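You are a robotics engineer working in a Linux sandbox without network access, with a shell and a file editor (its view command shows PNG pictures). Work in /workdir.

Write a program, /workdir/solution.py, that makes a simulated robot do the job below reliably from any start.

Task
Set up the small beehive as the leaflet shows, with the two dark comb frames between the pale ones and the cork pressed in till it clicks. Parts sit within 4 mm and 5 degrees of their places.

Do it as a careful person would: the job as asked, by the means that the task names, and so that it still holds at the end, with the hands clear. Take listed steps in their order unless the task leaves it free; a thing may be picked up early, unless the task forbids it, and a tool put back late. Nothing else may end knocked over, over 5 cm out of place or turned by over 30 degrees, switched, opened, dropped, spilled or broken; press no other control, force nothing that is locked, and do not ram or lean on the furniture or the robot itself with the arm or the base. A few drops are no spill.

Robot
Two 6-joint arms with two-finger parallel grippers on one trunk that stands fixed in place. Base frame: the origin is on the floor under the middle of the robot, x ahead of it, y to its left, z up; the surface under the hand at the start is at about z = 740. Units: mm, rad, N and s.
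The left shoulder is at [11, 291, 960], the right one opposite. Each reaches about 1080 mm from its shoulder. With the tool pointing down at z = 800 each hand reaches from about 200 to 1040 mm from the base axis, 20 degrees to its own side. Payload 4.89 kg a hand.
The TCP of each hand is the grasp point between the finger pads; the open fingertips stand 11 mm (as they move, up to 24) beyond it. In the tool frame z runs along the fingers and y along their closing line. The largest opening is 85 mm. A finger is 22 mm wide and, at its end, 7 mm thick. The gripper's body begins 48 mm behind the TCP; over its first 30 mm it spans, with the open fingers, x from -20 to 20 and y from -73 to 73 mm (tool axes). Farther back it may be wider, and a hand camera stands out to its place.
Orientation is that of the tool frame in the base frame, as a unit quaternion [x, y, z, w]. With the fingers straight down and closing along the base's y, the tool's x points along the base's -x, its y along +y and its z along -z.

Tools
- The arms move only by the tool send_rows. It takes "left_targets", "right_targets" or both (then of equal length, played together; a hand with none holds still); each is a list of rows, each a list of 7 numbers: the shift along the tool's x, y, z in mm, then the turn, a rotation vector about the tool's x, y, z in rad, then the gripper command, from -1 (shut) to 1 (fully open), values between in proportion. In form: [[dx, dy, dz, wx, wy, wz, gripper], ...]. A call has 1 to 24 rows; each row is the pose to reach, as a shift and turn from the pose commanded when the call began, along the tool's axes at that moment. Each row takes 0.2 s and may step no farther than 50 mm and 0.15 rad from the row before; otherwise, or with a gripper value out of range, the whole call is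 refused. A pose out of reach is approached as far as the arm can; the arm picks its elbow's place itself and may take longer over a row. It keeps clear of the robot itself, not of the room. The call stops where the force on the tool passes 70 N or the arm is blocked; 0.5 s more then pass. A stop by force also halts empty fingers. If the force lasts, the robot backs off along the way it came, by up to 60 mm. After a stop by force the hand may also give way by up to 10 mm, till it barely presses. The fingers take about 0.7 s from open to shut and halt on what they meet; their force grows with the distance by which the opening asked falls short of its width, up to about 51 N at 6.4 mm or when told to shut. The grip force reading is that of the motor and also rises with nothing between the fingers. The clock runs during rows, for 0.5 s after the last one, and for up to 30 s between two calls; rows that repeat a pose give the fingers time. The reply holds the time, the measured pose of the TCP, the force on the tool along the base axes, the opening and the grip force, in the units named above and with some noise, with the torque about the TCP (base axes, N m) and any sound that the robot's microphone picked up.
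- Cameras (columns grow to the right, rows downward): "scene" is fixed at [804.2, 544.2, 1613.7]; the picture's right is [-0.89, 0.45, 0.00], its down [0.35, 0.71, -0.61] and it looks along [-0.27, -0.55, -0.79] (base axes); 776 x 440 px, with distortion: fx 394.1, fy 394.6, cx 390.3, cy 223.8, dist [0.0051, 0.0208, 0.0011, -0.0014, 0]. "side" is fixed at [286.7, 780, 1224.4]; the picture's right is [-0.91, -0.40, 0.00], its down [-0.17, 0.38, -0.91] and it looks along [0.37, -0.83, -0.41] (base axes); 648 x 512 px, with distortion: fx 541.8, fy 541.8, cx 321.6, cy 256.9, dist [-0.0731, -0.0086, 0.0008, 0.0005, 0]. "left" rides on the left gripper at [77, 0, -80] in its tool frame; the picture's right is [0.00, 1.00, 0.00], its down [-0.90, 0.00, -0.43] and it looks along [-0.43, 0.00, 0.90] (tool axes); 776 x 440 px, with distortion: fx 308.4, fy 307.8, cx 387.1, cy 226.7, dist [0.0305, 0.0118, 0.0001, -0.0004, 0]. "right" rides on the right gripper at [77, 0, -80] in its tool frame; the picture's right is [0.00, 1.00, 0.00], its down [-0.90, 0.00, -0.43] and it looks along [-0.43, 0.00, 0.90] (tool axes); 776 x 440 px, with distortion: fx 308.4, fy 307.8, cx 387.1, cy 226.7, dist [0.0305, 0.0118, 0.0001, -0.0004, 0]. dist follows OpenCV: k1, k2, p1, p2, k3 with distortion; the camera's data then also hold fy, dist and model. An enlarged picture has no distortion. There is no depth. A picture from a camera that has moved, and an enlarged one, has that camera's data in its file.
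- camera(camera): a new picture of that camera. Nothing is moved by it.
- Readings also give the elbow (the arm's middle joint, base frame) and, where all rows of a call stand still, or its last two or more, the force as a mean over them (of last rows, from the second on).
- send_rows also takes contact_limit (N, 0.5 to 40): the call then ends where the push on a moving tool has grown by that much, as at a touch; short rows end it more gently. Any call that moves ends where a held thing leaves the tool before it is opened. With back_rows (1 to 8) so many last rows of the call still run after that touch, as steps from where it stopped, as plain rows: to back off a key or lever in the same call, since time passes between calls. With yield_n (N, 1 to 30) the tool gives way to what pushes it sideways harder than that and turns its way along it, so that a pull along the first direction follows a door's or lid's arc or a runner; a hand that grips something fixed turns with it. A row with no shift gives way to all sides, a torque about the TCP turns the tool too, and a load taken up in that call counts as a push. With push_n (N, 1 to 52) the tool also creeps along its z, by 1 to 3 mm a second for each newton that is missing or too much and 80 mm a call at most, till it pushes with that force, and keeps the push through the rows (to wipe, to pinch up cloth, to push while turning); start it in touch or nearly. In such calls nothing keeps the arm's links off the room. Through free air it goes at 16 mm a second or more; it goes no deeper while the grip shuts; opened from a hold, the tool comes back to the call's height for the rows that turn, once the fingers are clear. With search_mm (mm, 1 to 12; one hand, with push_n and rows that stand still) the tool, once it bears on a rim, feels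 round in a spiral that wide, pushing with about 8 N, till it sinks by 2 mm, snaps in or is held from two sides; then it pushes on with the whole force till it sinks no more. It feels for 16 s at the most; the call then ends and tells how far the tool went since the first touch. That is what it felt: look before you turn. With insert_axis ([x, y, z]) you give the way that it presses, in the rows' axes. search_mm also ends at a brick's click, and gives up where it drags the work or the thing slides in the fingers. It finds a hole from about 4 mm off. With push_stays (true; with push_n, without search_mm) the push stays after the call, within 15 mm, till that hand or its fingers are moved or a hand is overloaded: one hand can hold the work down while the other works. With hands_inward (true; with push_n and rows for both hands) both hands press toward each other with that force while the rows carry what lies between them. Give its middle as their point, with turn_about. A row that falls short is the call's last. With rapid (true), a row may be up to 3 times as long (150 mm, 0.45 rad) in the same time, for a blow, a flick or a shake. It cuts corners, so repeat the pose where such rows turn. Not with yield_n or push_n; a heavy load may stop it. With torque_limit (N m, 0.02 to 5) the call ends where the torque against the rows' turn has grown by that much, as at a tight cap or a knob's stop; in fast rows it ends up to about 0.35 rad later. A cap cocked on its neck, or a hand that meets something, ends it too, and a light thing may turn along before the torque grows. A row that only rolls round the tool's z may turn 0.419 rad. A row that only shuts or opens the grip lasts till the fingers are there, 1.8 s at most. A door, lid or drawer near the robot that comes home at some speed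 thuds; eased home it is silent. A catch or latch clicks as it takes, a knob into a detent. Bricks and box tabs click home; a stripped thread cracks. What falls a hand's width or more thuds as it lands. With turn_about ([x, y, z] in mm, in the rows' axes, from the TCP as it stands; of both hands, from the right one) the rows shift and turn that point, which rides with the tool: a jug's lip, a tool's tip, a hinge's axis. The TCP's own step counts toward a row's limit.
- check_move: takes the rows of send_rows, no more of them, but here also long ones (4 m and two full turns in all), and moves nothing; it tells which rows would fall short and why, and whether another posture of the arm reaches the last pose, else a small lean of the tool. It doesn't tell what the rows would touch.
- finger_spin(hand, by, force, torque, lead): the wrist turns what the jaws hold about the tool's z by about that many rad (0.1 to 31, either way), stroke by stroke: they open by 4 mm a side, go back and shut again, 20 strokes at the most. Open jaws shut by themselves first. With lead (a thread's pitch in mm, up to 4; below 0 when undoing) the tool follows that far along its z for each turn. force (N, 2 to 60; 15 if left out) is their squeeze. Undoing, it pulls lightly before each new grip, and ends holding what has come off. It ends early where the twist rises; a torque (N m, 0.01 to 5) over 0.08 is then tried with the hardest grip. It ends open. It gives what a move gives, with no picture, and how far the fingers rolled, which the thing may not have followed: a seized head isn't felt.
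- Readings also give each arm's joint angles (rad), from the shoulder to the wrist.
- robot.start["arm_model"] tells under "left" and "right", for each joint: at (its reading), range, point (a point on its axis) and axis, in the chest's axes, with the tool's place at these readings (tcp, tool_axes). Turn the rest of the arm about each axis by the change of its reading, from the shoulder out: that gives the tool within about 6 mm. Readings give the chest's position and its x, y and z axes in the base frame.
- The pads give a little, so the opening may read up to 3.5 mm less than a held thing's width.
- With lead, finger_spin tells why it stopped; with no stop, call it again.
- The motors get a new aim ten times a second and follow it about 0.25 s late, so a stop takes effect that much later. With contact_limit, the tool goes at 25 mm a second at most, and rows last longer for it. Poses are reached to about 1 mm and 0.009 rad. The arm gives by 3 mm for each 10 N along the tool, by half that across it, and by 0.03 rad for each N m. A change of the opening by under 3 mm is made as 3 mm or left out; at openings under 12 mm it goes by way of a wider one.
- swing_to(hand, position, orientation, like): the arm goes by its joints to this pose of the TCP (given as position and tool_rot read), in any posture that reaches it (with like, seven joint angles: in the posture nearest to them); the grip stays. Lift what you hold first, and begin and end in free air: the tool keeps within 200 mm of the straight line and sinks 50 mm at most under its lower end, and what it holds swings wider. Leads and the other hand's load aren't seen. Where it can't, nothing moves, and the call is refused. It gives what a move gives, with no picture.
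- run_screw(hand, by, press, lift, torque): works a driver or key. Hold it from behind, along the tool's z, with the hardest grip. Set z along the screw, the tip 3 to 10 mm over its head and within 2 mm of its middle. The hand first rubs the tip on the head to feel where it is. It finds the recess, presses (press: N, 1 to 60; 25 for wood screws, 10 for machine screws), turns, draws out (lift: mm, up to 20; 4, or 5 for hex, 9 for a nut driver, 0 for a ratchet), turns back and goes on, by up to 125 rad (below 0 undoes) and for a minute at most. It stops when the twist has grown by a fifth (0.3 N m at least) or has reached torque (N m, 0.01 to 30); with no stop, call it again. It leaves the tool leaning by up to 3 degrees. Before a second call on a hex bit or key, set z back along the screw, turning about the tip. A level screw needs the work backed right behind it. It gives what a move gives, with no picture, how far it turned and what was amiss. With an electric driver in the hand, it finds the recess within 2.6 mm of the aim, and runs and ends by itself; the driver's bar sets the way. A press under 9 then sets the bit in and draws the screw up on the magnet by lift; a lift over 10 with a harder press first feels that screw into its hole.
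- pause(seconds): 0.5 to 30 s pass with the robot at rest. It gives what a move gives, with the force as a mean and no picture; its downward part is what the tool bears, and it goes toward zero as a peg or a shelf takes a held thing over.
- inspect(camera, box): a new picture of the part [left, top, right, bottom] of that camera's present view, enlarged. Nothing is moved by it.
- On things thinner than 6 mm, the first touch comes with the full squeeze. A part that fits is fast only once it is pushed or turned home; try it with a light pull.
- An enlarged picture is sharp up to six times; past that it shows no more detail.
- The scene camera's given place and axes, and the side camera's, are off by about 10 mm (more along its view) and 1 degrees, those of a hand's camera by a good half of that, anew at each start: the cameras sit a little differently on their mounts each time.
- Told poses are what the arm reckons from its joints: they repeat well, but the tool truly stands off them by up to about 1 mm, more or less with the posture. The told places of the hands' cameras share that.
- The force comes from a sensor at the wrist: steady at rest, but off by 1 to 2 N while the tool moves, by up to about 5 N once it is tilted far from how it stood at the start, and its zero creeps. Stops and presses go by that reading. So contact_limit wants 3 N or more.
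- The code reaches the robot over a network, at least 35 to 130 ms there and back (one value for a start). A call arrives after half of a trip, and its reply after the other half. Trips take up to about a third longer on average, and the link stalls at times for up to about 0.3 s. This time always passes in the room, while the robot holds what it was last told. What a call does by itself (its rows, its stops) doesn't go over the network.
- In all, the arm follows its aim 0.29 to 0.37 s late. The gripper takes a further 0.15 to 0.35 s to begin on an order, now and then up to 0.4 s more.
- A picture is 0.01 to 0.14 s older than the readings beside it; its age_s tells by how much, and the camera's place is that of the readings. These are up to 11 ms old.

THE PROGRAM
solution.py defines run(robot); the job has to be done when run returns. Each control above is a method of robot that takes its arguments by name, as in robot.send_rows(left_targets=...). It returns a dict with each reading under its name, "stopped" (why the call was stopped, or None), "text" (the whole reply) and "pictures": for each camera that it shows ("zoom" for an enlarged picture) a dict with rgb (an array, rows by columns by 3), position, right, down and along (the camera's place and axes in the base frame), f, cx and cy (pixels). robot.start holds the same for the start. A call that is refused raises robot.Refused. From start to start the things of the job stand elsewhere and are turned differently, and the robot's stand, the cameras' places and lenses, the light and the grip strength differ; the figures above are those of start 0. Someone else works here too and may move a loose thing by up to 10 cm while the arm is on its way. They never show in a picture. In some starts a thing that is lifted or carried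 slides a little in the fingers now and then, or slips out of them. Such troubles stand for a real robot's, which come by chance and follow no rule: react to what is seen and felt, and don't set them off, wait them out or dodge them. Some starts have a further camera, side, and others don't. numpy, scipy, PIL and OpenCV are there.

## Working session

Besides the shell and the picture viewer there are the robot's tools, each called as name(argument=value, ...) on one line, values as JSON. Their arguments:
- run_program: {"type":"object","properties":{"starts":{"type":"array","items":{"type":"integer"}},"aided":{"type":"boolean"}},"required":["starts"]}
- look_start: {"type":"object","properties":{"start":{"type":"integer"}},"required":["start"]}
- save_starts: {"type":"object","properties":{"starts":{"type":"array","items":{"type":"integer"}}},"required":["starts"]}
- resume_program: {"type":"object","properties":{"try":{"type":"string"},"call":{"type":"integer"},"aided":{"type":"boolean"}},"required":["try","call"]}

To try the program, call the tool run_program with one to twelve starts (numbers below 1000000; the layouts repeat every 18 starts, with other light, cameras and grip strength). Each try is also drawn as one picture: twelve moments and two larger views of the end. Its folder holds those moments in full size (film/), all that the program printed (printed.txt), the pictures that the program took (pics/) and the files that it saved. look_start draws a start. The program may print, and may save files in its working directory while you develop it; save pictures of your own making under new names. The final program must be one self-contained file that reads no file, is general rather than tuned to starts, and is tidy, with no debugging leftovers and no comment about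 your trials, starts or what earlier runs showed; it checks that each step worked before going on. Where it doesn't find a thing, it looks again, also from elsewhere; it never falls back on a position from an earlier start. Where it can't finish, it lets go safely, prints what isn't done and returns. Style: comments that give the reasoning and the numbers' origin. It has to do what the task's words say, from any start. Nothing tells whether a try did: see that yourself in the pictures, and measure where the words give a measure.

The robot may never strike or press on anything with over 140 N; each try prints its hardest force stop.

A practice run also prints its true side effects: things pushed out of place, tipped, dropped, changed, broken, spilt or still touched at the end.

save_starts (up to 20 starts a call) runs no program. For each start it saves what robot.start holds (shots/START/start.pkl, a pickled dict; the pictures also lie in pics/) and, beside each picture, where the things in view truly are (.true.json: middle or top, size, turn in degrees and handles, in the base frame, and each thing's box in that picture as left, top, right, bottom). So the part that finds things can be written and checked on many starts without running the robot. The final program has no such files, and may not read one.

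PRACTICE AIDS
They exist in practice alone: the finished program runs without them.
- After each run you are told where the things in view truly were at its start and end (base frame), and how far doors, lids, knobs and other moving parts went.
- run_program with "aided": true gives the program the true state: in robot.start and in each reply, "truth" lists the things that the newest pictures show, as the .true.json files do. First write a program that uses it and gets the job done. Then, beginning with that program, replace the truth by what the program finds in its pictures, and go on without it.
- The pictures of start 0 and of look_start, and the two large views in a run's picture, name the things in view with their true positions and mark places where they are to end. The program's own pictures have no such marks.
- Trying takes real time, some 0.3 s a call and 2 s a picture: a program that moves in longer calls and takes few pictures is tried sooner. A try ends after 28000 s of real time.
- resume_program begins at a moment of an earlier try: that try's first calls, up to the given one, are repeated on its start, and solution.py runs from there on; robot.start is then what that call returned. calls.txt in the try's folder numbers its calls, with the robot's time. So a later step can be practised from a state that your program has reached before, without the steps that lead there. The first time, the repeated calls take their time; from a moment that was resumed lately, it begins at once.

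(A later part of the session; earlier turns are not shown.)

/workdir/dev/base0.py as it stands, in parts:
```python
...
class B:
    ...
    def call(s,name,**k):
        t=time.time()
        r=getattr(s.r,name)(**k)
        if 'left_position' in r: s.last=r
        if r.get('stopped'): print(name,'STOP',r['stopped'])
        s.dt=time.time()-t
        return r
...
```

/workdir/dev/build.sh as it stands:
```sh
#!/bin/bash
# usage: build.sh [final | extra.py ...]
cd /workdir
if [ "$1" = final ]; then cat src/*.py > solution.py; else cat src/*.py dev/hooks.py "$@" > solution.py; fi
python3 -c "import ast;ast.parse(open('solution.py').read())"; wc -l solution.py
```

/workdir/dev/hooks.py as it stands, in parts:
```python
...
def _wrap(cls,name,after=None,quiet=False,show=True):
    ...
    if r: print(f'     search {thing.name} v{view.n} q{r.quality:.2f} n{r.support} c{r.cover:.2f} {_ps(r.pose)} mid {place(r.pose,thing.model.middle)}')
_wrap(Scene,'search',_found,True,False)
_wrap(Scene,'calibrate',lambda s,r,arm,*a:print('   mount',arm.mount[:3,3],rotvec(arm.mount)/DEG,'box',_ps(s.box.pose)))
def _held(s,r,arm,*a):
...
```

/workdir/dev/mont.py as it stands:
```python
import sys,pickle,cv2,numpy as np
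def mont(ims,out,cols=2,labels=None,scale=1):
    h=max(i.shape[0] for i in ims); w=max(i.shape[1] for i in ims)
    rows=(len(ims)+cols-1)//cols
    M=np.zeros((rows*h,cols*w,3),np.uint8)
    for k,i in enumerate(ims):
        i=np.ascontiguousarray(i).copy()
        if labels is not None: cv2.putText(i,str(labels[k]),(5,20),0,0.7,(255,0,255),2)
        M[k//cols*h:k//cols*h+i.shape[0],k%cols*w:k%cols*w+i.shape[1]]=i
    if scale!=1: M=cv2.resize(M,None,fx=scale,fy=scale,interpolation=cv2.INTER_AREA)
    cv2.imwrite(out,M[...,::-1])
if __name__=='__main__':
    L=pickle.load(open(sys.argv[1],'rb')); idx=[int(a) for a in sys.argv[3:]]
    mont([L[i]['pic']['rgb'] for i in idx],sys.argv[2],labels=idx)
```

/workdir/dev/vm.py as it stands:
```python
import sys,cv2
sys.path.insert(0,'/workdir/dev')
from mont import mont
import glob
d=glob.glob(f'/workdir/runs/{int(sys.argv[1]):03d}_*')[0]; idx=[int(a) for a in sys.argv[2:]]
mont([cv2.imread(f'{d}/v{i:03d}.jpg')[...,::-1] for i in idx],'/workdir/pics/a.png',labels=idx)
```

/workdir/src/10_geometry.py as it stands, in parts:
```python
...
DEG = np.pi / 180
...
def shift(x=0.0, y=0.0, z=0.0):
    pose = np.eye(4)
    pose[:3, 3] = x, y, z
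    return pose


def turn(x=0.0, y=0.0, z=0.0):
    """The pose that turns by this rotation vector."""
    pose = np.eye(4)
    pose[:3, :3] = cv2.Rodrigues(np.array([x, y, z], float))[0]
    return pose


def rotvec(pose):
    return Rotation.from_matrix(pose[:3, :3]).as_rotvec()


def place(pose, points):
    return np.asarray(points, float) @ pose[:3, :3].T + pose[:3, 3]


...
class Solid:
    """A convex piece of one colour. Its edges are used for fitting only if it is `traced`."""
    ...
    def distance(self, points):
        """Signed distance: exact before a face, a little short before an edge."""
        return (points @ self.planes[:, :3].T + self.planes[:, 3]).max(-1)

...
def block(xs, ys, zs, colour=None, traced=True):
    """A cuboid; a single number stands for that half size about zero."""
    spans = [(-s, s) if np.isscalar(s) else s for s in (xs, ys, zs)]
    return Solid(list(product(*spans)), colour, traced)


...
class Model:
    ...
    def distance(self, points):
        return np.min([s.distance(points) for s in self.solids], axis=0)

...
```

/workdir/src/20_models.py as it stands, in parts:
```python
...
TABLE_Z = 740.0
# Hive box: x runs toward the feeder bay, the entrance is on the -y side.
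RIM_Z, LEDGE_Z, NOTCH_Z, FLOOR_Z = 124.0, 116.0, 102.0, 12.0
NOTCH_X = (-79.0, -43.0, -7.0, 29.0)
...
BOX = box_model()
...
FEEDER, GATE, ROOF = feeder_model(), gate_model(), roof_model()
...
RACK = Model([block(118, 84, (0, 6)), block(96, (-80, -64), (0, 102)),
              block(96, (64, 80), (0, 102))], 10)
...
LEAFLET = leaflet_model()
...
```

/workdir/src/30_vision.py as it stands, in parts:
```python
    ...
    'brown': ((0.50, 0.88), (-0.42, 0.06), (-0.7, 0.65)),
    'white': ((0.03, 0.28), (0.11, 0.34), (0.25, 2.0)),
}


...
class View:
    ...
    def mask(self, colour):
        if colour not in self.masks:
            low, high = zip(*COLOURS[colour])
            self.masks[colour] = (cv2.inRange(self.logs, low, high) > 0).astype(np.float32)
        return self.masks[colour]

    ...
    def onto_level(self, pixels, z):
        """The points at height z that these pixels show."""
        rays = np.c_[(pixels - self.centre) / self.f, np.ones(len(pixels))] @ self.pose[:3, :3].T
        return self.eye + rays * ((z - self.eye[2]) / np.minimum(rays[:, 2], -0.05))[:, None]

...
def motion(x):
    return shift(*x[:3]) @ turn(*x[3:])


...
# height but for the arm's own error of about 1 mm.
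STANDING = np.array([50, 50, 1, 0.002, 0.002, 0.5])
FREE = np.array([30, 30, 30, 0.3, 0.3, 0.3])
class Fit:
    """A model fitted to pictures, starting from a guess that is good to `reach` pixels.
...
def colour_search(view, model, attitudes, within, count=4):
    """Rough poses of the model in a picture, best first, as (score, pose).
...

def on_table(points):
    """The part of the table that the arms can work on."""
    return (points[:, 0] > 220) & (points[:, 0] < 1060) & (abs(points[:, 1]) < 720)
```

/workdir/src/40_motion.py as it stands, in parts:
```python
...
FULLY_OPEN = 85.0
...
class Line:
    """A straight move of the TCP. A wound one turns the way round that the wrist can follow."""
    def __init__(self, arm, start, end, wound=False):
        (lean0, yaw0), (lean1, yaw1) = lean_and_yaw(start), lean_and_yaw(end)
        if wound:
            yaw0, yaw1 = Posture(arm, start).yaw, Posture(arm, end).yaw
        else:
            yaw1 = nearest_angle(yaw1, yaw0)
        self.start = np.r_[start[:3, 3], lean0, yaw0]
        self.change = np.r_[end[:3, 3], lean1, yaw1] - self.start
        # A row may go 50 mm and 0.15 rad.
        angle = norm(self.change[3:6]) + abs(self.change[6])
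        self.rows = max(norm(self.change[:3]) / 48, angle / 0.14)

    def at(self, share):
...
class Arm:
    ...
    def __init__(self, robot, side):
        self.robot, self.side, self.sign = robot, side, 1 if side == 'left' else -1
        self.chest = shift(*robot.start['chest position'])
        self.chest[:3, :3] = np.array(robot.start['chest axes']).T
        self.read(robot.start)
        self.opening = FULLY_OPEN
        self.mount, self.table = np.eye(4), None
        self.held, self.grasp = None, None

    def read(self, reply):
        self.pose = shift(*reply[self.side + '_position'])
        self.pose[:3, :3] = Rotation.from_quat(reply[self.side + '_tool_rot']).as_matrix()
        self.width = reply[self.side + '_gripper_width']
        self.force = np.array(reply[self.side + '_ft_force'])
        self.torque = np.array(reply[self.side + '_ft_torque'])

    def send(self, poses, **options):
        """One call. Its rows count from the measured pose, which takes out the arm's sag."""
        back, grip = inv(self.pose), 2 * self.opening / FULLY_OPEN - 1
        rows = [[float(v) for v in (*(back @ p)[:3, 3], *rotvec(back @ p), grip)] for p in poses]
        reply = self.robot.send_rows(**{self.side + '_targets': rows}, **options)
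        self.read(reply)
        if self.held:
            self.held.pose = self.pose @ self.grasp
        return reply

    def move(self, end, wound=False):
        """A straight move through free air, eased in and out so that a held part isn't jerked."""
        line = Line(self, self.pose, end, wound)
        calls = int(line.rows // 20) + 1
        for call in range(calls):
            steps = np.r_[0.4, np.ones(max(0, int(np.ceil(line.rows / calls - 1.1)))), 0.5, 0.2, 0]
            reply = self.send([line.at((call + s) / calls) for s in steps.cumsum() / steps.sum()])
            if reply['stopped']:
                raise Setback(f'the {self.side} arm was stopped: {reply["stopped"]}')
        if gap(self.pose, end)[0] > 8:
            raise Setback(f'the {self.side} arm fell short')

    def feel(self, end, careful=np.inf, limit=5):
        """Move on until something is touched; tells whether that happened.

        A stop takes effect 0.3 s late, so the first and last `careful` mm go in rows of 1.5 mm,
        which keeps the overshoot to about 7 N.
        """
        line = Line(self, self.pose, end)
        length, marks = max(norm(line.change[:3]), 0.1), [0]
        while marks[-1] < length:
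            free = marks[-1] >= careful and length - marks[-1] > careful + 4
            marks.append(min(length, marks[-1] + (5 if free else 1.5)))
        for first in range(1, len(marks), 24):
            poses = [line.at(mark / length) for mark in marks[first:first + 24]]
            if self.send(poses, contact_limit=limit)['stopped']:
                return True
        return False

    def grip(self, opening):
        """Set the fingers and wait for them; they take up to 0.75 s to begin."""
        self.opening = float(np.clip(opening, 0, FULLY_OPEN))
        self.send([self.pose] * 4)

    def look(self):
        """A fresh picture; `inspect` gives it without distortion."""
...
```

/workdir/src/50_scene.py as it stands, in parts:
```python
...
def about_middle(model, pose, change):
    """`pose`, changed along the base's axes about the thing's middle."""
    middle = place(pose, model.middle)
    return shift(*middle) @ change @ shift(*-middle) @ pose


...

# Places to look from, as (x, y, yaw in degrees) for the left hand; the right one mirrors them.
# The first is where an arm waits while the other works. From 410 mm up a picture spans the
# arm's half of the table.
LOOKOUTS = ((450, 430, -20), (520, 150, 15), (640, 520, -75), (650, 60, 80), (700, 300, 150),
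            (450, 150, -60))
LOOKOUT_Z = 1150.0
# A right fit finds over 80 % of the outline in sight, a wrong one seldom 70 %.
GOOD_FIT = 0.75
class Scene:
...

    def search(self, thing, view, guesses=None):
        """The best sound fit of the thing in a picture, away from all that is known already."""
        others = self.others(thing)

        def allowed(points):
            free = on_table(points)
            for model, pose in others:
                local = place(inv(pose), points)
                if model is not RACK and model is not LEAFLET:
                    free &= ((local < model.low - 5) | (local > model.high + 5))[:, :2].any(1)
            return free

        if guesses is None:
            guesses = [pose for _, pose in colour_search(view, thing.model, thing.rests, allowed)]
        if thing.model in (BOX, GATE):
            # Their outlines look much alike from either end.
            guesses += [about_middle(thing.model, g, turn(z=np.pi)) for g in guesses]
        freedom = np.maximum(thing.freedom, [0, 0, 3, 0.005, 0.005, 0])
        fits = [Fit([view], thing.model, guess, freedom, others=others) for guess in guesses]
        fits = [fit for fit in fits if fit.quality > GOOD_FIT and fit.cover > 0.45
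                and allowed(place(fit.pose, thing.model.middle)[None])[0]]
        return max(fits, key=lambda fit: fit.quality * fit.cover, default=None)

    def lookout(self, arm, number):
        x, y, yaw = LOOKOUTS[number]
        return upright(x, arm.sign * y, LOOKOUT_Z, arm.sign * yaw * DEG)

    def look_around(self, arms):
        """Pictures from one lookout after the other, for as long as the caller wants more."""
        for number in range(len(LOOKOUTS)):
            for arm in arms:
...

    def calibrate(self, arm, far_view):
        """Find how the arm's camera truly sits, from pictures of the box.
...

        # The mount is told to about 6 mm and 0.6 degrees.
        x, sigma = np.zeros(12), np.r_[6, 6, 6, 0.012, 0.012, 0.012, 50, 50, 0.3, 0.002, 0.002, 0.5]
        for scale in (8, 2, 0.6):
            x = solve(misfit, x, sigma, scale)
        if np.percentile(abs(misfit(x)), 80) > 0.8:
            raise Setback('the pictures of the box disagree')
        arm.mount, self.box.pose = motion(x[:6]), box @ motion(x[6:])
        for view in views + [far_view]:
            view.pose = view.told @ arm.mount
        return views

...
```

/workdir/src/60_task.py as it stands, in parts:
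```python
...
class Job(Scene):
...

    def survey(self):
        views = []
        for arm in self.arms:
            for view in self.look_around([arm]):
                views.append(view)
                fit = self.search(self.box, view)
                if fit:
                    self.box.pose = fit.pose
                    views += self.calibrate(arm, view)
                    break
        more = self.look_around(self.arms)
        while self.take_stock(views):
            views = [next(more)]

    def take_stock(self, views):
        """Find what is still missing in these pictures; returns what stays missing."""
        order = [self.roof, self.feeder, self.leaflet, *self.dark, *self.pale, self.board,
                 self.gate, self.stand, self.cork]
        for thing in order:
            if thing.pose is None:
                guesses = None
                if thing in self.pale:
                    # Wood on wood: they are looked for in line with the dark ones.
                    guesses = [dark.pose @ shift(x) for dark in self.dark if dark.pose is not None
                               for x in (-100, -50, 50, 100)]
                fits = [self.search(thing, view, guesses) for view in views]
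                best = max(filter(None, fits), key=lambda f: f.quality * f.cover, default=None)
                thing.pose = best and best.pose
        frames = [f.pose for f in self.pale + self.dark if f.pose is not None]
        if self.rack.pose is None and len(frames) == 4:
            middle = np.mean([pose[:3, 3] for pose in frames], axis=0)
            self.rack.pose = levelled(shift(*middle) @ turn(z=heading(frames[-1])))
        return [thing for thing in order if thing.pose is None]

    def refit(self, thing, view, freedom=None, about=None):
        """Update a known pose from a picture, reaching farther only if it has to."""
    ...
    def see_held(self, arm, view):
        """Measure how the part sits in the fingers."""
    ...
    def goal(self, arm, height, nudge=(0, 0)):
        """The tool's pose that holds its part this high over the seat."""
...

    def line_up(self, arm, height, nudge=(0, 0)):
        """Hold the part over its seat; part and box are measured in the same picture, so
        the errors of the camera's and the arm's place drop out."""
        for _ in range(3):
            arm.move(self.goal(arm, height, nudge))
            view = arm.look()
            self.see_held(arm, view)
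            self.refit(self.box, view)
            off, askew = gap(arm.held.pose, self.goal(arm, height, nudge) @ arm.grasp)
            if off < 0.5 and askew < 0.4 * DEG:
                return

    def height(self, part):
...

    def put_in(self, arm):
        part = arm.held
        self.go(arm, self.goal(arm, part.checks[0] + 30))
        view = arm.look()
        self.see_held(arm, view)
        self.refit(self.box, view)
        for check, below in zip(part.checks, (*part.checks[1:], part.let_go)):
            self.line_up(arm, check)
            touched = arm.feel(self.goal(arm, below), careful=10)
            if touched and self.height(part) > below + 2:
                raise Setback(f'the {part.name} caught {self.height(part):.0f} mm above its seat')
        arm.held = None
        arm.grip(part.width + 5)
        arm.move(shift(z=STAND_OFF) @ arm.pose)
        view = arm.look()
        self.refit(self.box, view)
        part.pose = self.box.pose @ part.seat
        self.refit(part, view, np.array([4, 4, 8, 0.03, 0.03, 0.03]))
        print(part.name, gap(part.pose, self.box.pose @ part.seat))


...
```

```bash
cd /workdir; python3 - <<'EOF'
def sub(p,a,b):
    s=open(p).read(); assert a in s,(p,a); open(p,'w').write(s.replace(a,b,1))
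import textwrap
open('dev/ed.py','w').write('''def sub(p,a,b):
    p='/workdir/src/'+p if '/' not in p else p
    s=open(p).read(); assert s.count(a)==1,(p,s.count(a),a); open(p,'w').write(s.replace(a,b,1))
def between(p,a,b,new):
    p='/workdir/src/'+p if '/' not in p else p
    s=open(p).read(); assert s.count(a)==1,(p,s.count(a),a); i=s.index(a); j=s.index(b,i+1) if b else len(s); open(p,'w').write(s[:i]+new+s[j:])
''')
exec(open('dev/ed.py').read())
sub('20_models.py','124.0, 116.0, 102.0, 12.0','124.0, 116.0, 100.0, 12.0')
sub('40_motion.py',"""        self.opening = FULLY_OPEN
        self.mount""","""        self.aim, self.opening = self.pose, FULLY_OPEN
        self.mount""")
between('40_motion.py','    def send(','    def move(','''    def send(self, poses, **options):
        """One call. Its rows count from the commanded pose, which isn't told. The joints
        move in steps of 0.1 degrees, so a measured pose lies up to 0.7 mm off the commanded
        one, and `aim` follows the measurements only by a third each time."""
        back, grip = inv(self.aim), 2 * self.opening / FULLY_OPEN - 1
        rows = [[float(v) for v in (*(back @ p)[:3, 3], *rotvec(back @ p), grip)] for p in poses]
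        reply = self.robot.send_rows(**{self.side + '_targets': rows}, **options)
        self.read(reply)
        off = inv(poses[-1]) @ self.pose
        if reply['stopped'] or 'push_n' in options or norm(off[:3, 3]) > 3:
            self.aim = self.pose
        else:
            self.aim = poses[-1] @ motion(np.r_[off[:3, 3], rotvec(off)] / 3)
        if self.held:
            self.held.pose = self.pose @ self.grasp
        return reply

''')
sub('40_motion.py','line = Line(self, self.pose, end, wound)','line = Line(self, self.aim, end, wound)')
sub('40_motion.py','line = Line(self, self.pose, end)','line = Line(self, self.aim, end)')
sub('40_motion.py','self.send([self.pose] * 4)','self.send([self.aim] * 4)')
sub('40_motion.py',"""        # A row may go 50 mm and 0.15 rad.
        angle = norm(self.change[3:6]) + abs(self.change[6])
        self.rows = max(norm(self.change[:3]) / 48, angle / 0.14)
""","""        # A row may go 50 mm and 0.15 rad.
        angle = norm(self.change[3:6]) + abs(self.change[6])
        self.rows = max(norm(self.change[:3]) / 46, angle / 0.135)
""")
sub('30_vision.py',"""    'white': ((0.03, 0.28), (0.11, 0.34), (0.25, 2.0)),
""","""    'white': ((0.03, 0.28), (0.11, 0.34), (0.25, 2.0)),
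    'table': ((-0.09, 0.09), (-0.09, 0.09), (-0.6, 0.6)),
""")
between('30_vision.py','def on_table(',None,'''def table_top(view):
    """The part of the table that a picture shows, within the arms' reach, as a flat solid."""
    green = cv2.erode(view.mask('table'), np.ones((7, 7), np.uint8))
    points = view.onto_level(np.argwhere(green[::4, ::4])[:, ::-1] * 4.0, TABLE_Z)
    points = points[(points[:, 0] > 200) & (points[:, 0] < 1150) & (abs(points[:, 1]) < 800)]
    if len(points) < 100:
        return block((200, 1150), 800, 2000)
    outline = cv2.convexHull(points[:, :2].astype(np.float32))[:, 0]
    return Solid([(x, y, z) for x, y in outline for z in (0, 2000)])


''')
between('50_scene.py','# Places to look from','# A right fit','''# Places to look from, as (x, y, yaw in degrees) for the left hand; the right one mirrors them.
# From 410 mm up, a strip of 400 x 1000 mm is in view before the fingers, so the first two
# span an arm's half of the table. The first is also where an arm waits for the other.
LOOKOUTS = ((600, 470, -90), (600, 150, -90), (470, 300, 0), (700, 350, 0), (620, 250, 90),
            (720, 100, 160))
LOOKOUT_Z = 1150.0
''')
between('50_scene.py','    def search(','    def lookout(','''    def search(self, thing, view, guesses=None, freedom=None):
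        """The best sound fit of the thing in a picture, away from all that is known already."""
        others, table = self.others(thing), table_top(view)

        def allowed(points):
            free = table.distance(points) < 10
            if thing is self.leaflet:
                return free & (points[:, 0] > self.box.pose[0, 3])
            for model, pose in others:
                local = place(inv(pose), points)
                if model is not RACK and model is not LEAFLET:
                    free &= ((local < model.low - 5) | (local > model.high + 5))[:, :2].any(1)
            return free

        if guesses is None:
            guesses = [pose for _, pose in colour_search(view, thing.model, thing.rests, allowed)]
        if thing.model in (BOX, GATE):
            # Their outlines look much alike from either end.
            guesses += [about_middle(thing.model, g, turn(z=np.pi)) for g in guesses]
        freedom = thing.freedom if freedom is None else freedom
        fits = [Fit([view], thing.model, guess, freedom, others=others) for guess in guesses]
        fits = [fit for fit in fits if fit.quality > GOOD_FIT and fit.cover > 0.45
                and allowed(place(fit.pose, thing.model.middle)[None])[0]]
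        return max(fits, key=lambda fit: fit.quality * fit.cover, default=None)

    def locate(self, thing, views, guesses=None):
        """Take the first find in one of the pictures that the others bear out."""
        for view in views:
            find = self.search(thing, view, guesses)
            if find:
                fit = Fit(views, thing.model, find.pose, thing.freedom, None, self.others(thing), 6)
                if fit.quality > GOOD_FIT - 0.1:
                    thing.pose = fit.pose
                    return True
        return False

''')
sub('30_vision.py',"STANDING = np.array([50, 50, 1, 0.002, 0.002, 0.5])","STANDING = np.array([50, 50, 0.5, 0.002, 0.002, 0.5])")
between('60_task.py','    def survey(','        frames = [f.pose','''    def survey(self):
        views = []
        for arm in self.arms:
            own = []
            for view in self.look_around([arm]):
                own.append(view)
                # Before the calibration the table may seem 8 mm and half a degree off.
                fit = self.search(self.box, view, freedom=np.array([50, 50, 8, 0.01, 0.01, 0.5]))
                if fit and len(own) > 1:
                    self.box.pose = fit.pose
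                    own += self.calibrate(arm, view)
                    break
            for view in own:
                view.pose = view.told @ arm.mount
            views += own
        more = self.look_around(self.arms)
        while self.take_stock(views):
            views = [next(more)]

    def take_stock(self, views):
        """Find what is still missing in these pictures; returns what stays missing."""
        order = [self.roof, self.feeder, self.leaflet, *self.dark, *self.pale, self.board,
                 self.gate, self.stand, self.cork]
        for thing in order:
            if thing.pose is None:
                guesses = None
                if thing in self.pale:
                    # Wood on wood: they are looked for in line with the dark ones.
                    guesses = [dark.pose @ shift(x) for dark in self.dark if dark.pose is not None
                               for x in (-100, -50, 50, 100)]
                self.locate(thing, views[::-1] if thing in self.pale + self.dark else views, guesses)
''')
sub('50_scene.py',"""        for view in views + [far_view]:
            view.pose = view.told @ arm.mount
""","")
sub('60_task.py',"""            if off < 0.5 and askew < 0.4 * DEG:""","""            if off < 2 and askew < 1 * DEG:""")
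sub('60_task.py',"""            touched = arm.feel(self.goal(arm, below), careful=10)
""","""            touched = arm.feel(self.goal(arm, below), careful=10)
            if part is self.cork and not below:
                print(self.height(part))
                print(arm.send([arm.aim] * 3, push_n=30, search_mm=3)['text'], self.height(part))
                self.see_held(arm, arm.look())
                break
            if part is self.roof:
                print(self.height(part))
                arm.feel(self.goal(arm, -25))
                print(self.height(part))
                break
""")
sub('60_task.py',"""        self.refit(self.box, view)
        for check""","""        self.refit(self.box, view)
        for check""")
sub('dev/hooks.py' if 0 else '/workdir/dev/hooks.py',"_wrap(Scene,'search',_found,True,False)","_wrap(Scene,'search',_found,True,False)\n_wrap(Scene,'locate',lambda s,r,t,*a:print('  locate',t.name,r,r and t.middle),show=False)")
EOF
dev/build.sh
```

```text
1283 solution.py
```

run_program(starts=[8], aided=true)

```text
start 8: the program ran to its end; ended at 158 s after 89 calls; force stops 0; side effects: hive frame is still touched; picture: runs/007_start8/film.png
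truly, at the start (base frame, mm): hive box middle [662.0, -22.0, 802.0], turned -94.0 degrees; foundation frame middle [710.0, -215.0, 798.0], turned -90.0 degrees; comb frame middle [710.0, -265.0, 798.0], turned -90.0 degrees; comb frame middle [710.0, -365.0, 798.0], turned -90.0 degrees; foundation frame middle [710.0, -315.0, 798.0], turned -90.0 degrees; syrup feeder middle [778.0, 186.0, 790.0], turned 17.0 degrees; entrance gate middle [641.0, 534.0, 744.0], turned 51.0 degrees; crown board middle [533.0, -314.0, 752.0], turned -98.0 degrees; hive roof middle [567.0, 285.0, 786.0], turned -89.0 degrees; cork middle [791.0, 521.0, 753.0], turned 77.0 degrees; leaflet middle [959.0, 294.0, 873.0], turned -82.0 degrees
truly, at the end (base frame, mm): hive box middle [662.0, -22.0, 802.0], turned -94.0 degrees; foundation frame middle [673.0, -52.0, 806.0], turned -94.0 degrees; comb frame middle [710.0, -265.0, 798.0], turned -90.0 degrees; comb frame middle [674.0, 20.0, 831.0], turned -95.0 degrees; foundation frame middle [682.0, 55.0, 806.0], turned -95.0 degrees; syrup feeder middle [778.0, 186.0, 790.0], turned 17.0 degrees; entrance gate middle [641.0, 534.0, 744.0], turned 51.0 degrees; crown board middle [533.0, -314.0, 752.0], turned -98.0 degrees; hive roof middle [567.0, 285.0, 786.0], turned -89.0 degrees; cork middle [791.0, 521.0, 753.0], turned 77.0 degrees; leaflet middle [959.0, 294.0, 873.0], turned -82.0 degrees
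22.1  vs seat [-381.08  -63.94  114.57] [ 0.52 -0.15  4.25]
[78 t139] put_in right
[78 t139] go right (672.8,20.4,1009.1 h175.5 t179.1,-14.0)
     v28 DARK_FRAME q0.91 n86 c0.83 moved 0.7mm 0.6deg (676.4,19.7,903.2 h85.6 t0.1,0.4)
     grasp [ -3.24   0.89 107.13] axis tilt [-1.12 -0.29] width 22.1  vs seat [ -0.14   1.16 143.57] [ 0.58 -0.2  -0.1 ]
     v28 BOX q0.92 n199 c0.86 moved 0.4mm 0.0deg (675.0,-23.2,740.0 h-94.3 t-0.1,-0.2)
[82 t146] line_up right 112.0
     v29 DARK_FRAME q0.92 n88 c0.85 moved 0.5mm 0.1deg (677.2,19.5,872.3 h85.5 t0.0,-0.3)
     grasp [ -3.1    0.47 107.01] axis tilt [-1.12 -0.23] width 22.1  vs seat [ -0.55   0.69 112.41] [-0.1  -0.19 -0.14]
     v29 BOX q0.95 n202 c0.87 moved 0.2mm 0.0deg (675.0,-23.3,739.8 h-94.4 t-0.1,-0.2)
     #85 right {'contact_limit': 5} rows 24 asked [ 1.25  0.69 81.49] at [672.3, 20.4, 898.1] F [-0.2, 0.8, -0.2] T [-0.12, -0.04, 0.01] w 22.1   
     #86 right {'contact_limit': 5} rows 3 asked [-0.06  0.01  4.11] at [672.6, 20.5, 893.9] F [0.4, 0.4, -0.5] T [-0.05, 0.04, 0.01] w 22.1   
[86 t155] line_up right 27.0
     v30 DARK_FRAME q0.94 n89 c0.86 moved 1.7mm 0.1deg (676.6,20.3,787.6 h85.5 t0.0,-0.1)
     grasp [ -1.48   0.51 106.37] axis tilt [-1.24 -0.23] width 22.1  vs seat [ 0.45  1.52 27.91] [ 0.02 -0.18 -0.15]
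     v30 BOX q0.97 n172 c0.74 moved 0.5mm 0.0deg (674.7,-23.0,739.5 h-94.3 t-0.2,-0.1)
     #89 right {'contact_limit': 5} rows 17 asked [-0.63  0.31 28.  ] at [672.3, 20.3, 889.7] F [-0.1, 0.7, -1.0] T [-0.09, -0.02, 0.0] w 22.1 STOP stopped in row 6 (right hand): the force on the tool changed by as much as was asked; the commanded pose now lies on the row's line, as far along as the tool got 
Traceback (most recent call last):
  File "solution.py", line 1280, in run
    try: (dev_run if 'dev_run' in globals() else _run)(_Spy(robot))
         ~~~~~~~~~~~~~~~~~~~~~~~~~~~~~~~~~~~~~~~~~~~~~^^^^^^^^^^^^^
  File "solution.py", line 1182, in run
    job.put_in(job.fetch(part))
    ~~~~~~~~~~^^^^^^^^^^^^^^^^^
  File "solution.py", line 1275, in g
    def g(self,*a,**k): _save(self); return f(self,*a,**k)
                                            ~^^^^^^^^^^^^^
  File "solution.py", line 1225, in g
    try: r=f(self,*a,**k)
           ~^^^^^^^^^^^^^
  File "solution.py", line 1166, in put_in
    raise Setback(f'the {part.name} caught {self.height(part):.0f} mm above its seat')
<run_path>.Setback: the first dark frame caught 24 mm above its seat
END calls 89 pics 31 sim 158.2 real 308 cpu 15
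```

```bash
cd /workdir; cat runs/007*/printed.txt | grep -v '\] go '| cut -c1-190 | head -230
```

```text
     search hive box v0 q0.94 n159 c0.71 (666.3,-19.7,741.0 h85.3 t0.1,0.5) mid [679.82 -20.85 802.84]
     search hive box v1 q0.90 n203 c0.90 (669.9,-21.8,738.1 h85.3 t-0.3,-0.5) mid [682.28 -22.62 800.22]
[5 t11] calibrate left v1
     v2 BOX q0.76 n185 c0.76 moved 8.7mm 0.5deg (676.9,-19.8,735.2 h85.1 t-0.4,0.2)
     v3 BOX q1.00 n190 c1.00 moved 5.3mm 0.6deg (671.8,-21.1,735.2 h85.2 t-0.3,-0.5)
     v4 BOX q0.97 n194 c0.97 moved 7.4mm 0.3deg (672.7,-26.3,734.8 h85.1 t0.2,-0.1)
     v2 BOX q0.99 n199 c0.99 moved 8.8mm 0.5deg (677.0,-19.8,735.3 h-94.9 t-0.4,0.2)
     v3 BOX q1.00 n190 c1.00 moved 5.2mm 0.6deg (671.8,-21.1,735.2 h-94.8 t-0.3,-0.5)
     v4 BOX q0.97 n235 c0.97 moved 7.3mm 0.3deg (672.6,-26.2,734.9 h-94.9 t0.3,-0.1)
     v1 BOX q0.87 n227 c0.87 moved 3.0mm 0.5deg (669.7,-21.9,738.1 h-94.7 t-0.3,-0.4)
   mount [ 3.6   4.92 -3.37] [ 0.18  0.11 -0.86] box (674.8,-23.0,740.0 h-94.0 t-0.0,0.0)
     search hive box v5 q0.79 n151 c0.68 (675.0,-27.9,736.6 h-94.1 t-0.3,0.1) mid [662.14 -26.56 798.58]
     search hive box v6 q1.00 n190 c1.00 (676.9,-28.2,739.1 h85.9 t-0.4,0.0) mid [689.9  -28.73 801.1 ]
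[15 t30] calibrate right v6
     v7 BOX q0.77 n187 c0.77 moved 7.5mm 0.5deg (679.7,-21.2,739.2 h85.9 t0.1,-0.5)
     v8 BOX q0.99 n188 c0.99 moved 0.8mm 0.5deg (677.0,-27.9,739.3 h85.9 t-0.5,-0.1)
     v9 BOX q0.98 n197 c0.98 moved 6.4mm 0.5deg (671.0,-25.9,738.8 h85.9 t-0.3,0.4)
     v7 BOX q1.00 n201 c1.00 moved 7.5mm 0.6deg (679.7,-21.3,739.2 h-94.1 t0.1,-0.6)
     v8 BOX q0.99 n188 c0.99 moved 0.8mm 0.5deg (677.0,-27.9,739.3 h-94.1 t-0.5,-0.1)
     v9 BOX q0.97 n234 c0.97 moved 6.5mm 0.5deg (670.9,-25.9,738.9 h-94.1 t-0.3,0.4)
     v6 BOX q0.98 n230 c0.98 moved 1.0mm 0.4deg (677.1,-28.2,739.0 h-94.1 t-0.4,-0.1)
   mount [1.96 1.1  0.59] [-0.43  0.03  0.29] box (675.2,-23.5,740.0 h-94.4 t-0.0,-0.1)
     search roof v0 q0.97 n274 c0.97 (567.1,284.5,741.5 h91.1 t-0.1,0.0) mid [567.16 284.59 787.52]
     v9 ROOF q0.75 n1339 c0.48 moved 1.7mm 0.3deg (565.9,283.5,740.9 h90.8 t-0.0,0.0)
  locate roof True [565.94 283.55 786.88]
     search feeder v0 q0.87 n93 c0.52 (780.4,185.3,740.2 h17.0 t-0.0,0.0) mid [780.42 185.37 790.18]
     v9 FEEDER q0.65 n797 c0.46 moved 2.8mm 0.1deg (777.7,186.1,739.9 h16.9 t-0.0,-0.1)
  locate feeder True [777.63 186.14 789.91]
     search leaflet v0 q0.79 n37 c0.57 (865.6,286.5,740.1 h-81.5 t-0.0,0.0) mid [880.69 288.72 759.93]
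     v9 LEAFLET q0.71 n254 c0.39 moved 5.3mm 0.5deg (864.6,281.5,741.6 h-82.0 t-0.2,-0.0)
  locate leaflet True [879.7  283.64 761.43]
     search first dark frame v9 q1.00 n55 c1.00 (709.9,-365.1,752.6 h89.9 t0.0,-0.1) mid [ 709.86 -365.1   798.63]
     v0 DARK_FRAME q0.73 n261 c0.46 moved 1.1mm 0.1deg (710.7,-365.6,752.0 h89.8 t0.0,-0.1)
  locate first dark frame True [ 710.58 -365.62  798.03]
     search second dark frame v9 q0.96 n53 c0.96 (709.8,-265.3,752.4 h89.9 t-0.0,-0.0) mid [ 709.78 -265.34  798.37]
     v0 DARK_FRAME q0.86 n379 c0.67 moved 1.1mm 0.1deg (710.4,-265.7,751.5 h90.1 t-0.0,0.0)
  locate second dark frame True [ 710.43 -265.64  797.55]
     search first pale frame v9 q0.95 n52 c0.95 (710.3,-315.3,752.8 h90.1 t-0.1,-0.1) mid [ 710.22 -315.22  798.8 ]
     v0 PALE_FRAME q0.82 n321 c0.57 moved 1.4mm 0.1deg (711.5,-315.4,752.1 h90.3 t-0.1,-0.1)
  locate first pale frame True [ 711.43 -315.3   798.11]
     search second pale frame v9 q0.98 n45 c0.82 (709.7,-215.8,752.0 h89.9 t-0.1,0.0) mid [ 709.68 -215.74  798.  ]
     v0 PALE_FRAME q0.90 n370 c0.66 moved 3.3mm 0.2deg (712.9,-215.6,751.8 h90.1 t-0.1,0.0)
  locate second pale frame True [ 712.96 -215.48  797.83]
     search crown board v1 q0.85 n160 c0.78 (534.7,-316.2,741.1 h82.1 t-0.2,0.0) mid [ 534.66 -316.16  753.11]
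     v9 BOARD q0.82 n1126 c0.55 moved 1.9mm 0.1deg (534.2,-314.3,740.8 h82.0 t-0.1,0.0)
  locate crown board True [ 534.19 -314.32  752.85]
     search gate v0 q0.99 n135 c0.99 (604.2,562.9,744.3 h50.8 t47.1,57.8) mid [639.34 534.28 745.46]
     v9 GATE q0.61 n189 c0.13 moved 0.5mm 0.0deg (604.2,562.8,744.8 h50.9 t47.1,57.9)
  locate gate False False
     search stand v0 q1.00 n80 c1.00 (749.8,310.9,740.8 h0.5 t-0.1,-0.0) mid [749.83 310.97 758.27]
     v9 STAND q0.67 n321 c0.40 moved 1.3mm 0.5deg (749.1,310.1,740.0 h-0.0 t-0.0,-0.1)
  locate stand True [749.12 310.15 757.49]
     search cork v0 q1.00 n50 c1.00 (789.7,521.9,740.0 h-8.2 t-0.0,-0.0) mid [789.65 521.92 752.55]
     v9 CORK q0.85 n120 c0.19 moved 0.4mm 9.4deg (789.7,522.0,740.5 h1.2 t-0.0,-0.1)
  locate cork True [789.71 521.99 752.96]
     search gate v10 q0.97 n133 c0.97 (604.1,563.1,744.3 h50.3 t47.7,57.3) mid [638.99 534.09 745.43]
     v10 GATE q0.96 n131 c0.96 moved 0.7mm 0.1deg (604.1,563.1,745.0 h50.3 t47.7,57.4)
  locate gate True [638.94 534.07 746.12]
[23 t52] fetch first pale frame
[23 t52] approach right first pale frame (-0.0,0.0,108.2 h90.0 t0.0,-180.0) 22
     v11 PALE_FRAME q1.00 n103 c1.00 moved 2.3mm 0.2deg (709.3,-315.4,752.2 h90.1 t-0.1,-0.0)
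     v12 PALE_FRAME q1.00 n103 c1.00 moved 0.4mm 0.1deg (709.0,-315.1,752.1 h90.1 t-0.1,0.0)
     #29 right {'contact_limit': 6} rows 8 asked [ 0.16 -0.06 28.08] at [709.0, -315.2, 860.7] F [-0.4, 0.8, -0.3] T [-0.12, -0.06, 0.01] w 40.0   
[29 t63] close_on right first pale frame 22
     v13 PALE_FRAME q0.93 n87 c0.84 moved 0.4mm 0.2deg (709.6,-315.4,876.9 h90.0 t-0.2,-0.1)
     grasp [ -1.02   0.47 108.85] axis tilt [ 0.48 -0.07] width 22.1  vs seat [-367.42  -56.63  116.86] [-0.09  0.15  4.4 ]
[32 t67] put_in right
     v14 PALE_FRAME q0.94 n89 c0.86 moved 0.6mm 0.2deg (680.6,54.8,901.8 h85.5 t-0.2,0.0)
     grasp [ -0.83  -0.01 109.12] axis tilt [0.55 0.06] width 22.1  vs seat [ -0.48   0.34 141.79] [ 0.07  0.19 -0.13]
     v14 BOX q0.95 n188 c0.88 moved 0.5mm 0.1deg (675.0,-23.2,739.7 h-94.3 t-0.1,-0.1)
[36 t73] line_up right 112.0
     v15 PALE_FRAME q0.94 n88 c0.85 moved 0.3mm 0.1deg (681.3,56.4,871.5 h85.5 t0.2,-0.3)
     grasp [ -0.86   0.17 108.83] axis tilt [0.66 0.08] width 22.1  vs seat [  0.7   -0.57 111.9 ] [-0.17 -0.3  -0.17]
     v15 BOX q0.88 n170 c0.80 moved 0.4mm 0.0deg (674.9,-22.8,739.8 h-94.4 t-0.1,-0.2)
     #39 right {'contact_limit': 5} rows 24 asked [-0.54 -0.04 81.5 ] at [680.9, 55.6, 899.2] F [0.2, 0.5, -0.2] T [-0.07, 0.02, 0.02] w 22.1   
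     #40 right {'contact_limit': 5} rows 3 asked [0.01 0.07 3.61] at [681.2, 55.6, 895.5] F [0.3, 0.6, -0.2] T [-0.09, 0.05, 0.01] w 22.1   
[40 t82] line_up right 27.0
     v16 PALE_FRAME q0.93 n87 c0.84 moved 0.6mm 0.2deg (680.3,55.6,786.9 h86.0 t-0.2,0.3)
     grasp [ -0.33   0.09 108.51] axis tilt [0.41 0.1 ] width 22.1  vs seat [-0.44  0.41 27.22] [0.44 0.17 0.31]
     v16 BOX q0.87 n117 c0.56 moved 0.2mm 0.1deg (674.8,-23.0,739.9 h-94.3 t-0.1,-0.1)
     #43 right {'contact_limit': 5} rows 10 asked [ 0.01 -0.12 14.19] at [680.9, 55.7, 881.1] F [-0.3, 0.3, -0.2] T [-0.05, -0.05, 0.01] w 22.1   
     v17 BOX q0.89 n180 c0.85 moved 0.4mm 0.1deg (675.1,-23.1,739.9 h-94.3 t-0.1,-0.2)
     v17 PALE_FRAME q0.95 n98 c0.95 moved 3.6mm 1.4deg (678.8,55.6,762.6 h85.4 t-0.1,1.2)
first pale frame (np.float64(3.5853000608351313), np.float64(0.024589924506354412))
[46 t90] fetch second pale frame
[46 t90] approach right second pale frame (-0.0,0.0,105.2 h90.0 t0.0,-180.0) 22
     v18 PALE_FRAME q0.99 n102 c0.99 moved 2.5mm 0.1deg (710.9,-215.4,753.3 h90.1 t-0.1,-0.1)
     v19 PALE_FRAME q0.94 n97 c0.94 moved 2.5mm 0.0deg (713.1,-215.1,752.3 h90.1 t-0.1,-0.0)
     #52 right {'contact_limit': 6} rows 8 asked [-0.21 -0.01 28.23] at [713.1, -214.7, 857.8] F [0.2, 0.6, 0.1] T [-0.1, 0.03, 0.0] w 40.8   
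[52 t99] close_on right second pale frame 22
     v20 PALE_FRAME q0.88 n84 c0.82 moved 6.6mm 3.2deg (706.7,-214.5,879.2 h90.1 t-0.2,3.2)
     grasp [  5.96   0.57 103.41] axis tilt [-3.07  0.05] width 22.1  vs seat [-159.6   -46.41  118.96] [3.34 0.24 4.4 ]
[55 t103] put_in right
     v21 PALE_FRAME q0.88 n84 c0.82 moved 3.7mm 3.3deg (675.0,-52.7,899.0 h85.8 t-0.3,-3.6)
     grasp [  3.7    0.09 106.31] axis tilt [0.18 0.09] width 22.1  vs seat [ -0.7   -2.55 139.02] [-3.45  0.01  0.18]
     v21 BOX q0.97 n212 c0.91 moved 0.6mm 0.1deg (674.8,-23.5,739.6 h-94.4 t-0.1,-0.2)
[59 t109] line_up right 112.0
     v22 PALE_FRAME q0.93 n95 c0.86 moved 0.2mm 0.0deg (672.7,-51.9,871.5 h85.9 t-0.3,-0.5)
     grasp [  3.64   0.23 106.21] axis tilt [0.17 0.07] width 22.1  vs seat [  0.33  -0.58 111.86] [-0.32  0.19  0.26]
     v22 BOX q0.97 n152 c0.88 moved 0.3mm 0.1deg (674.9,-23.2,739.7 h-94.3 t-0.1,-0.2)
     #62 right {'contact_limit': 5} rows 24 asked [-0.3 -0.1 81.5] at [676.1, -52.2, 896.5] F [-0.2, 0.3, -0.5] T [-0.05, -0.03, 0.01] w 22.1   
     #63 right {'contact_limit': 5} rows 3 asked [-0.07 -0.12  3.49] at [676.0, -52.1, 893.6] F [0.1, 0.4, 0.0] T [-0.05, 0.02, 0.01] w 22.1   
[63 t117] line_up right 27.0
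     v23 PALE_FRAME q0.92 n88 c0.85 moved 0.2mm 0.1deg (672.3,-51.4,786.3 h85.4 t0.0,-0.0)
     grasp [  3.53   0.07 106.31] axis tilt [0.13 0.09] width 22.1  vs seat [ 0.62  0.36 26.6 ] [ 0.16 -0.11 -0.22]
     v23 BOX q0.87 n110 c0.64 moved 0.3mm 0.0deg (674.8,-23.0,739.6 h-94.3 t-0.1,-0.1)
     #66 right {'contact_limit': 5} rows 16 asked [ 0.08  0.09 26.87] at [676.1, -52.7, 866.0] F [0.1, 0.2, -0.4] T [-0.01, 0.0, 0.01] w 22.1   
     v24 BOX q0.97 n158 c0.91 moved 0.5mm 0.1deg (674.7,-23.4,739.7 h-94.3 t-0.1,-0.2)
     v24 PALE_FRAME q0.93 n96 c0.93 moved 3.2mm 0.8deg (670.1,-52.4,762.0 h85.9 t-0.0,0.6)
second pale frame (np.float64(3.2459390953047187), np.float64(0.01436807825210145))
[69 t126] fetch first dark frame
[69 t126] approach right first dark frame (-0.0,0.0,105.2 h90.0 t0.0,-180.0) 22
     v25 DARK_FRAME q0.96 n99 c0.96 moved 1.0mm 0.3deg (710.8,-365.3,753.0 h90.1 t0.0,-0.2)
     v26 DARK_FRAME q1.00 n103 c1.00 moved 2.1mm 0.1deg (709.1,-365.2,751.7 h90.0 t0.0,-0.1)
     #75 right {'contact_limit': 6} rows 8 asked [ 0.17  0.11 28.02] at [708.7, -364.9, 857.5] F [-0.2, 0.3, 0.2] T [-0.04, -0.03, 0.01] w 40.8   
[75 t135] close_on right first dark frame 22
     v27 DARK_FRAME q0.95 n98 c0.95 moved 3.8mm 0.5deg (712.5,-365.1,875.1 h89.9 t0.0,0.4)
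     grasp [ -3.61   0.45 107.49] axis tilt [-0.48 -0.27] width 22.1  vs seat [-381.08  -63.94  114.57] [ 0.52 -0.15  4.25]
[78 t139] put_in right
     v28 DARK_FRAME q0.91 n86 c0.83 moved 0.7mm 0.6deg (676.4,19.7,903.2 h85.6 t0.1,0.4)
     grasp [ -3.24   0.89 107.13] axis tilt [-1.12 -0.29] width 22.1  vs seat [ -0.14   1.16 143.57] [ 0.58 -0.2  -0.1 ]
     v28 BOX q0.92 n199 c0.86 moved 0.4mm 0.0deg (675.0,-23.2,740.0 h-94.3 t-0.1,-0.2)
[82 t146] line_up right 112.0
     v29 DARK_FRAME q0.92 n88 c0.85 moved 0.5mm 0.1deg (677.2,19.5,872.3 h85.5 t0.0,-0.3)
     grasp [ -3.1    0.47 107.01] axis tilt [-1.12 -0.23] width 22.1  vs seat [ -0.55   0.69 112.41] [-0.1  -0.19 -0.14]
     v29 BOX q0.95 n202 c0.87 moved 0.2mm 0.0deg (675.0,-23.3,739.8 h-94.4 t-0.1,-0.2)
     #85 right {'contact_limit': 5} rows 24 asked [ 1.25  0.69 81.49] at [672.3, 20.4, 898.1] F [-0.2, 0.8, -0.2] T [-0.12, -0.04, 0.01] w 22.1   
     #86 right {'contact_limit': 5} rows 3 asked [-0.06  0.01  4.11] at [672.6, 20.5, 893.9] F [0.4, 0.4, -0.5] T [-0.05, 0.04, 0.01] w 22.1   
[86 t155] line_up right 27.0
     v30 DARK_FRAME q0.94 n89 c0.86 moved 1.7mm 0.1deg (676.6,20.3,787.6 h85.5 t0.0,-0.1)
     grasp [ -1.48   0.51 106.37] axis tilt [-1.24 -0.23] width 22.1  vs seat [ 0.45  1.52 27.91] [ 0.02 -0.18 -0.15]
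     v30 BOX q0.97 n172 c0.74 moved 0.5mm 0.0deg (674.7,-23.0,739.5 h-94.3 t-0.2,-0.1)
     #89 right {'contact_limit': 5} rows 17 asked [-0.63  0.31 28.  ] at [672.3, 20.3, 889.7] F [-0.1, 0.7, -1.0] T [-0.09, -0.02, 0.0] w 22.1 STOP stopped in row 6 (right hand): the force o
Traceback (most recent call last):
  File "solution.py", line 1280, in run
    try: (dev_run if 'dev_run' in globals() else _run)(_Spy(robot))
         ~~~~~~~~~~~~~~~~~~~~~~~~~~~~~~~~~~~~~~~~~~~~~^^^^^^^^^^^^^
  File "solution.py", line 1182, in run
    job.put_in(job.fetch(part))
    ~~~~~~~~~~^^^^^^^^^^^^^^^^^
  File "solution.py", line 1275, in g
    def g(self,*a,**k): _save(self); return f(self,*a,**k)
                                            ~^^^^^^^^^^^^^
  File "solution.py", line 1225, in g
    try: r=f(self,*a,**k)
           ~^^^^^^^^^^^^^
  File "solution.py", line 1166, in put_in
    raise Setback(f'the {part.name} caught {self.height(part):.0f} mm above its seat')
<run_path>.Setback: the first dark frame caught 24 mm above its seat
END calls 89 pics 31 sim 158.2 real 308 cpu 15
```

```bash
cd /workdir; python3 dev/vm.py 7 19 20 26 27 29 30
```

```text
(no output)
```

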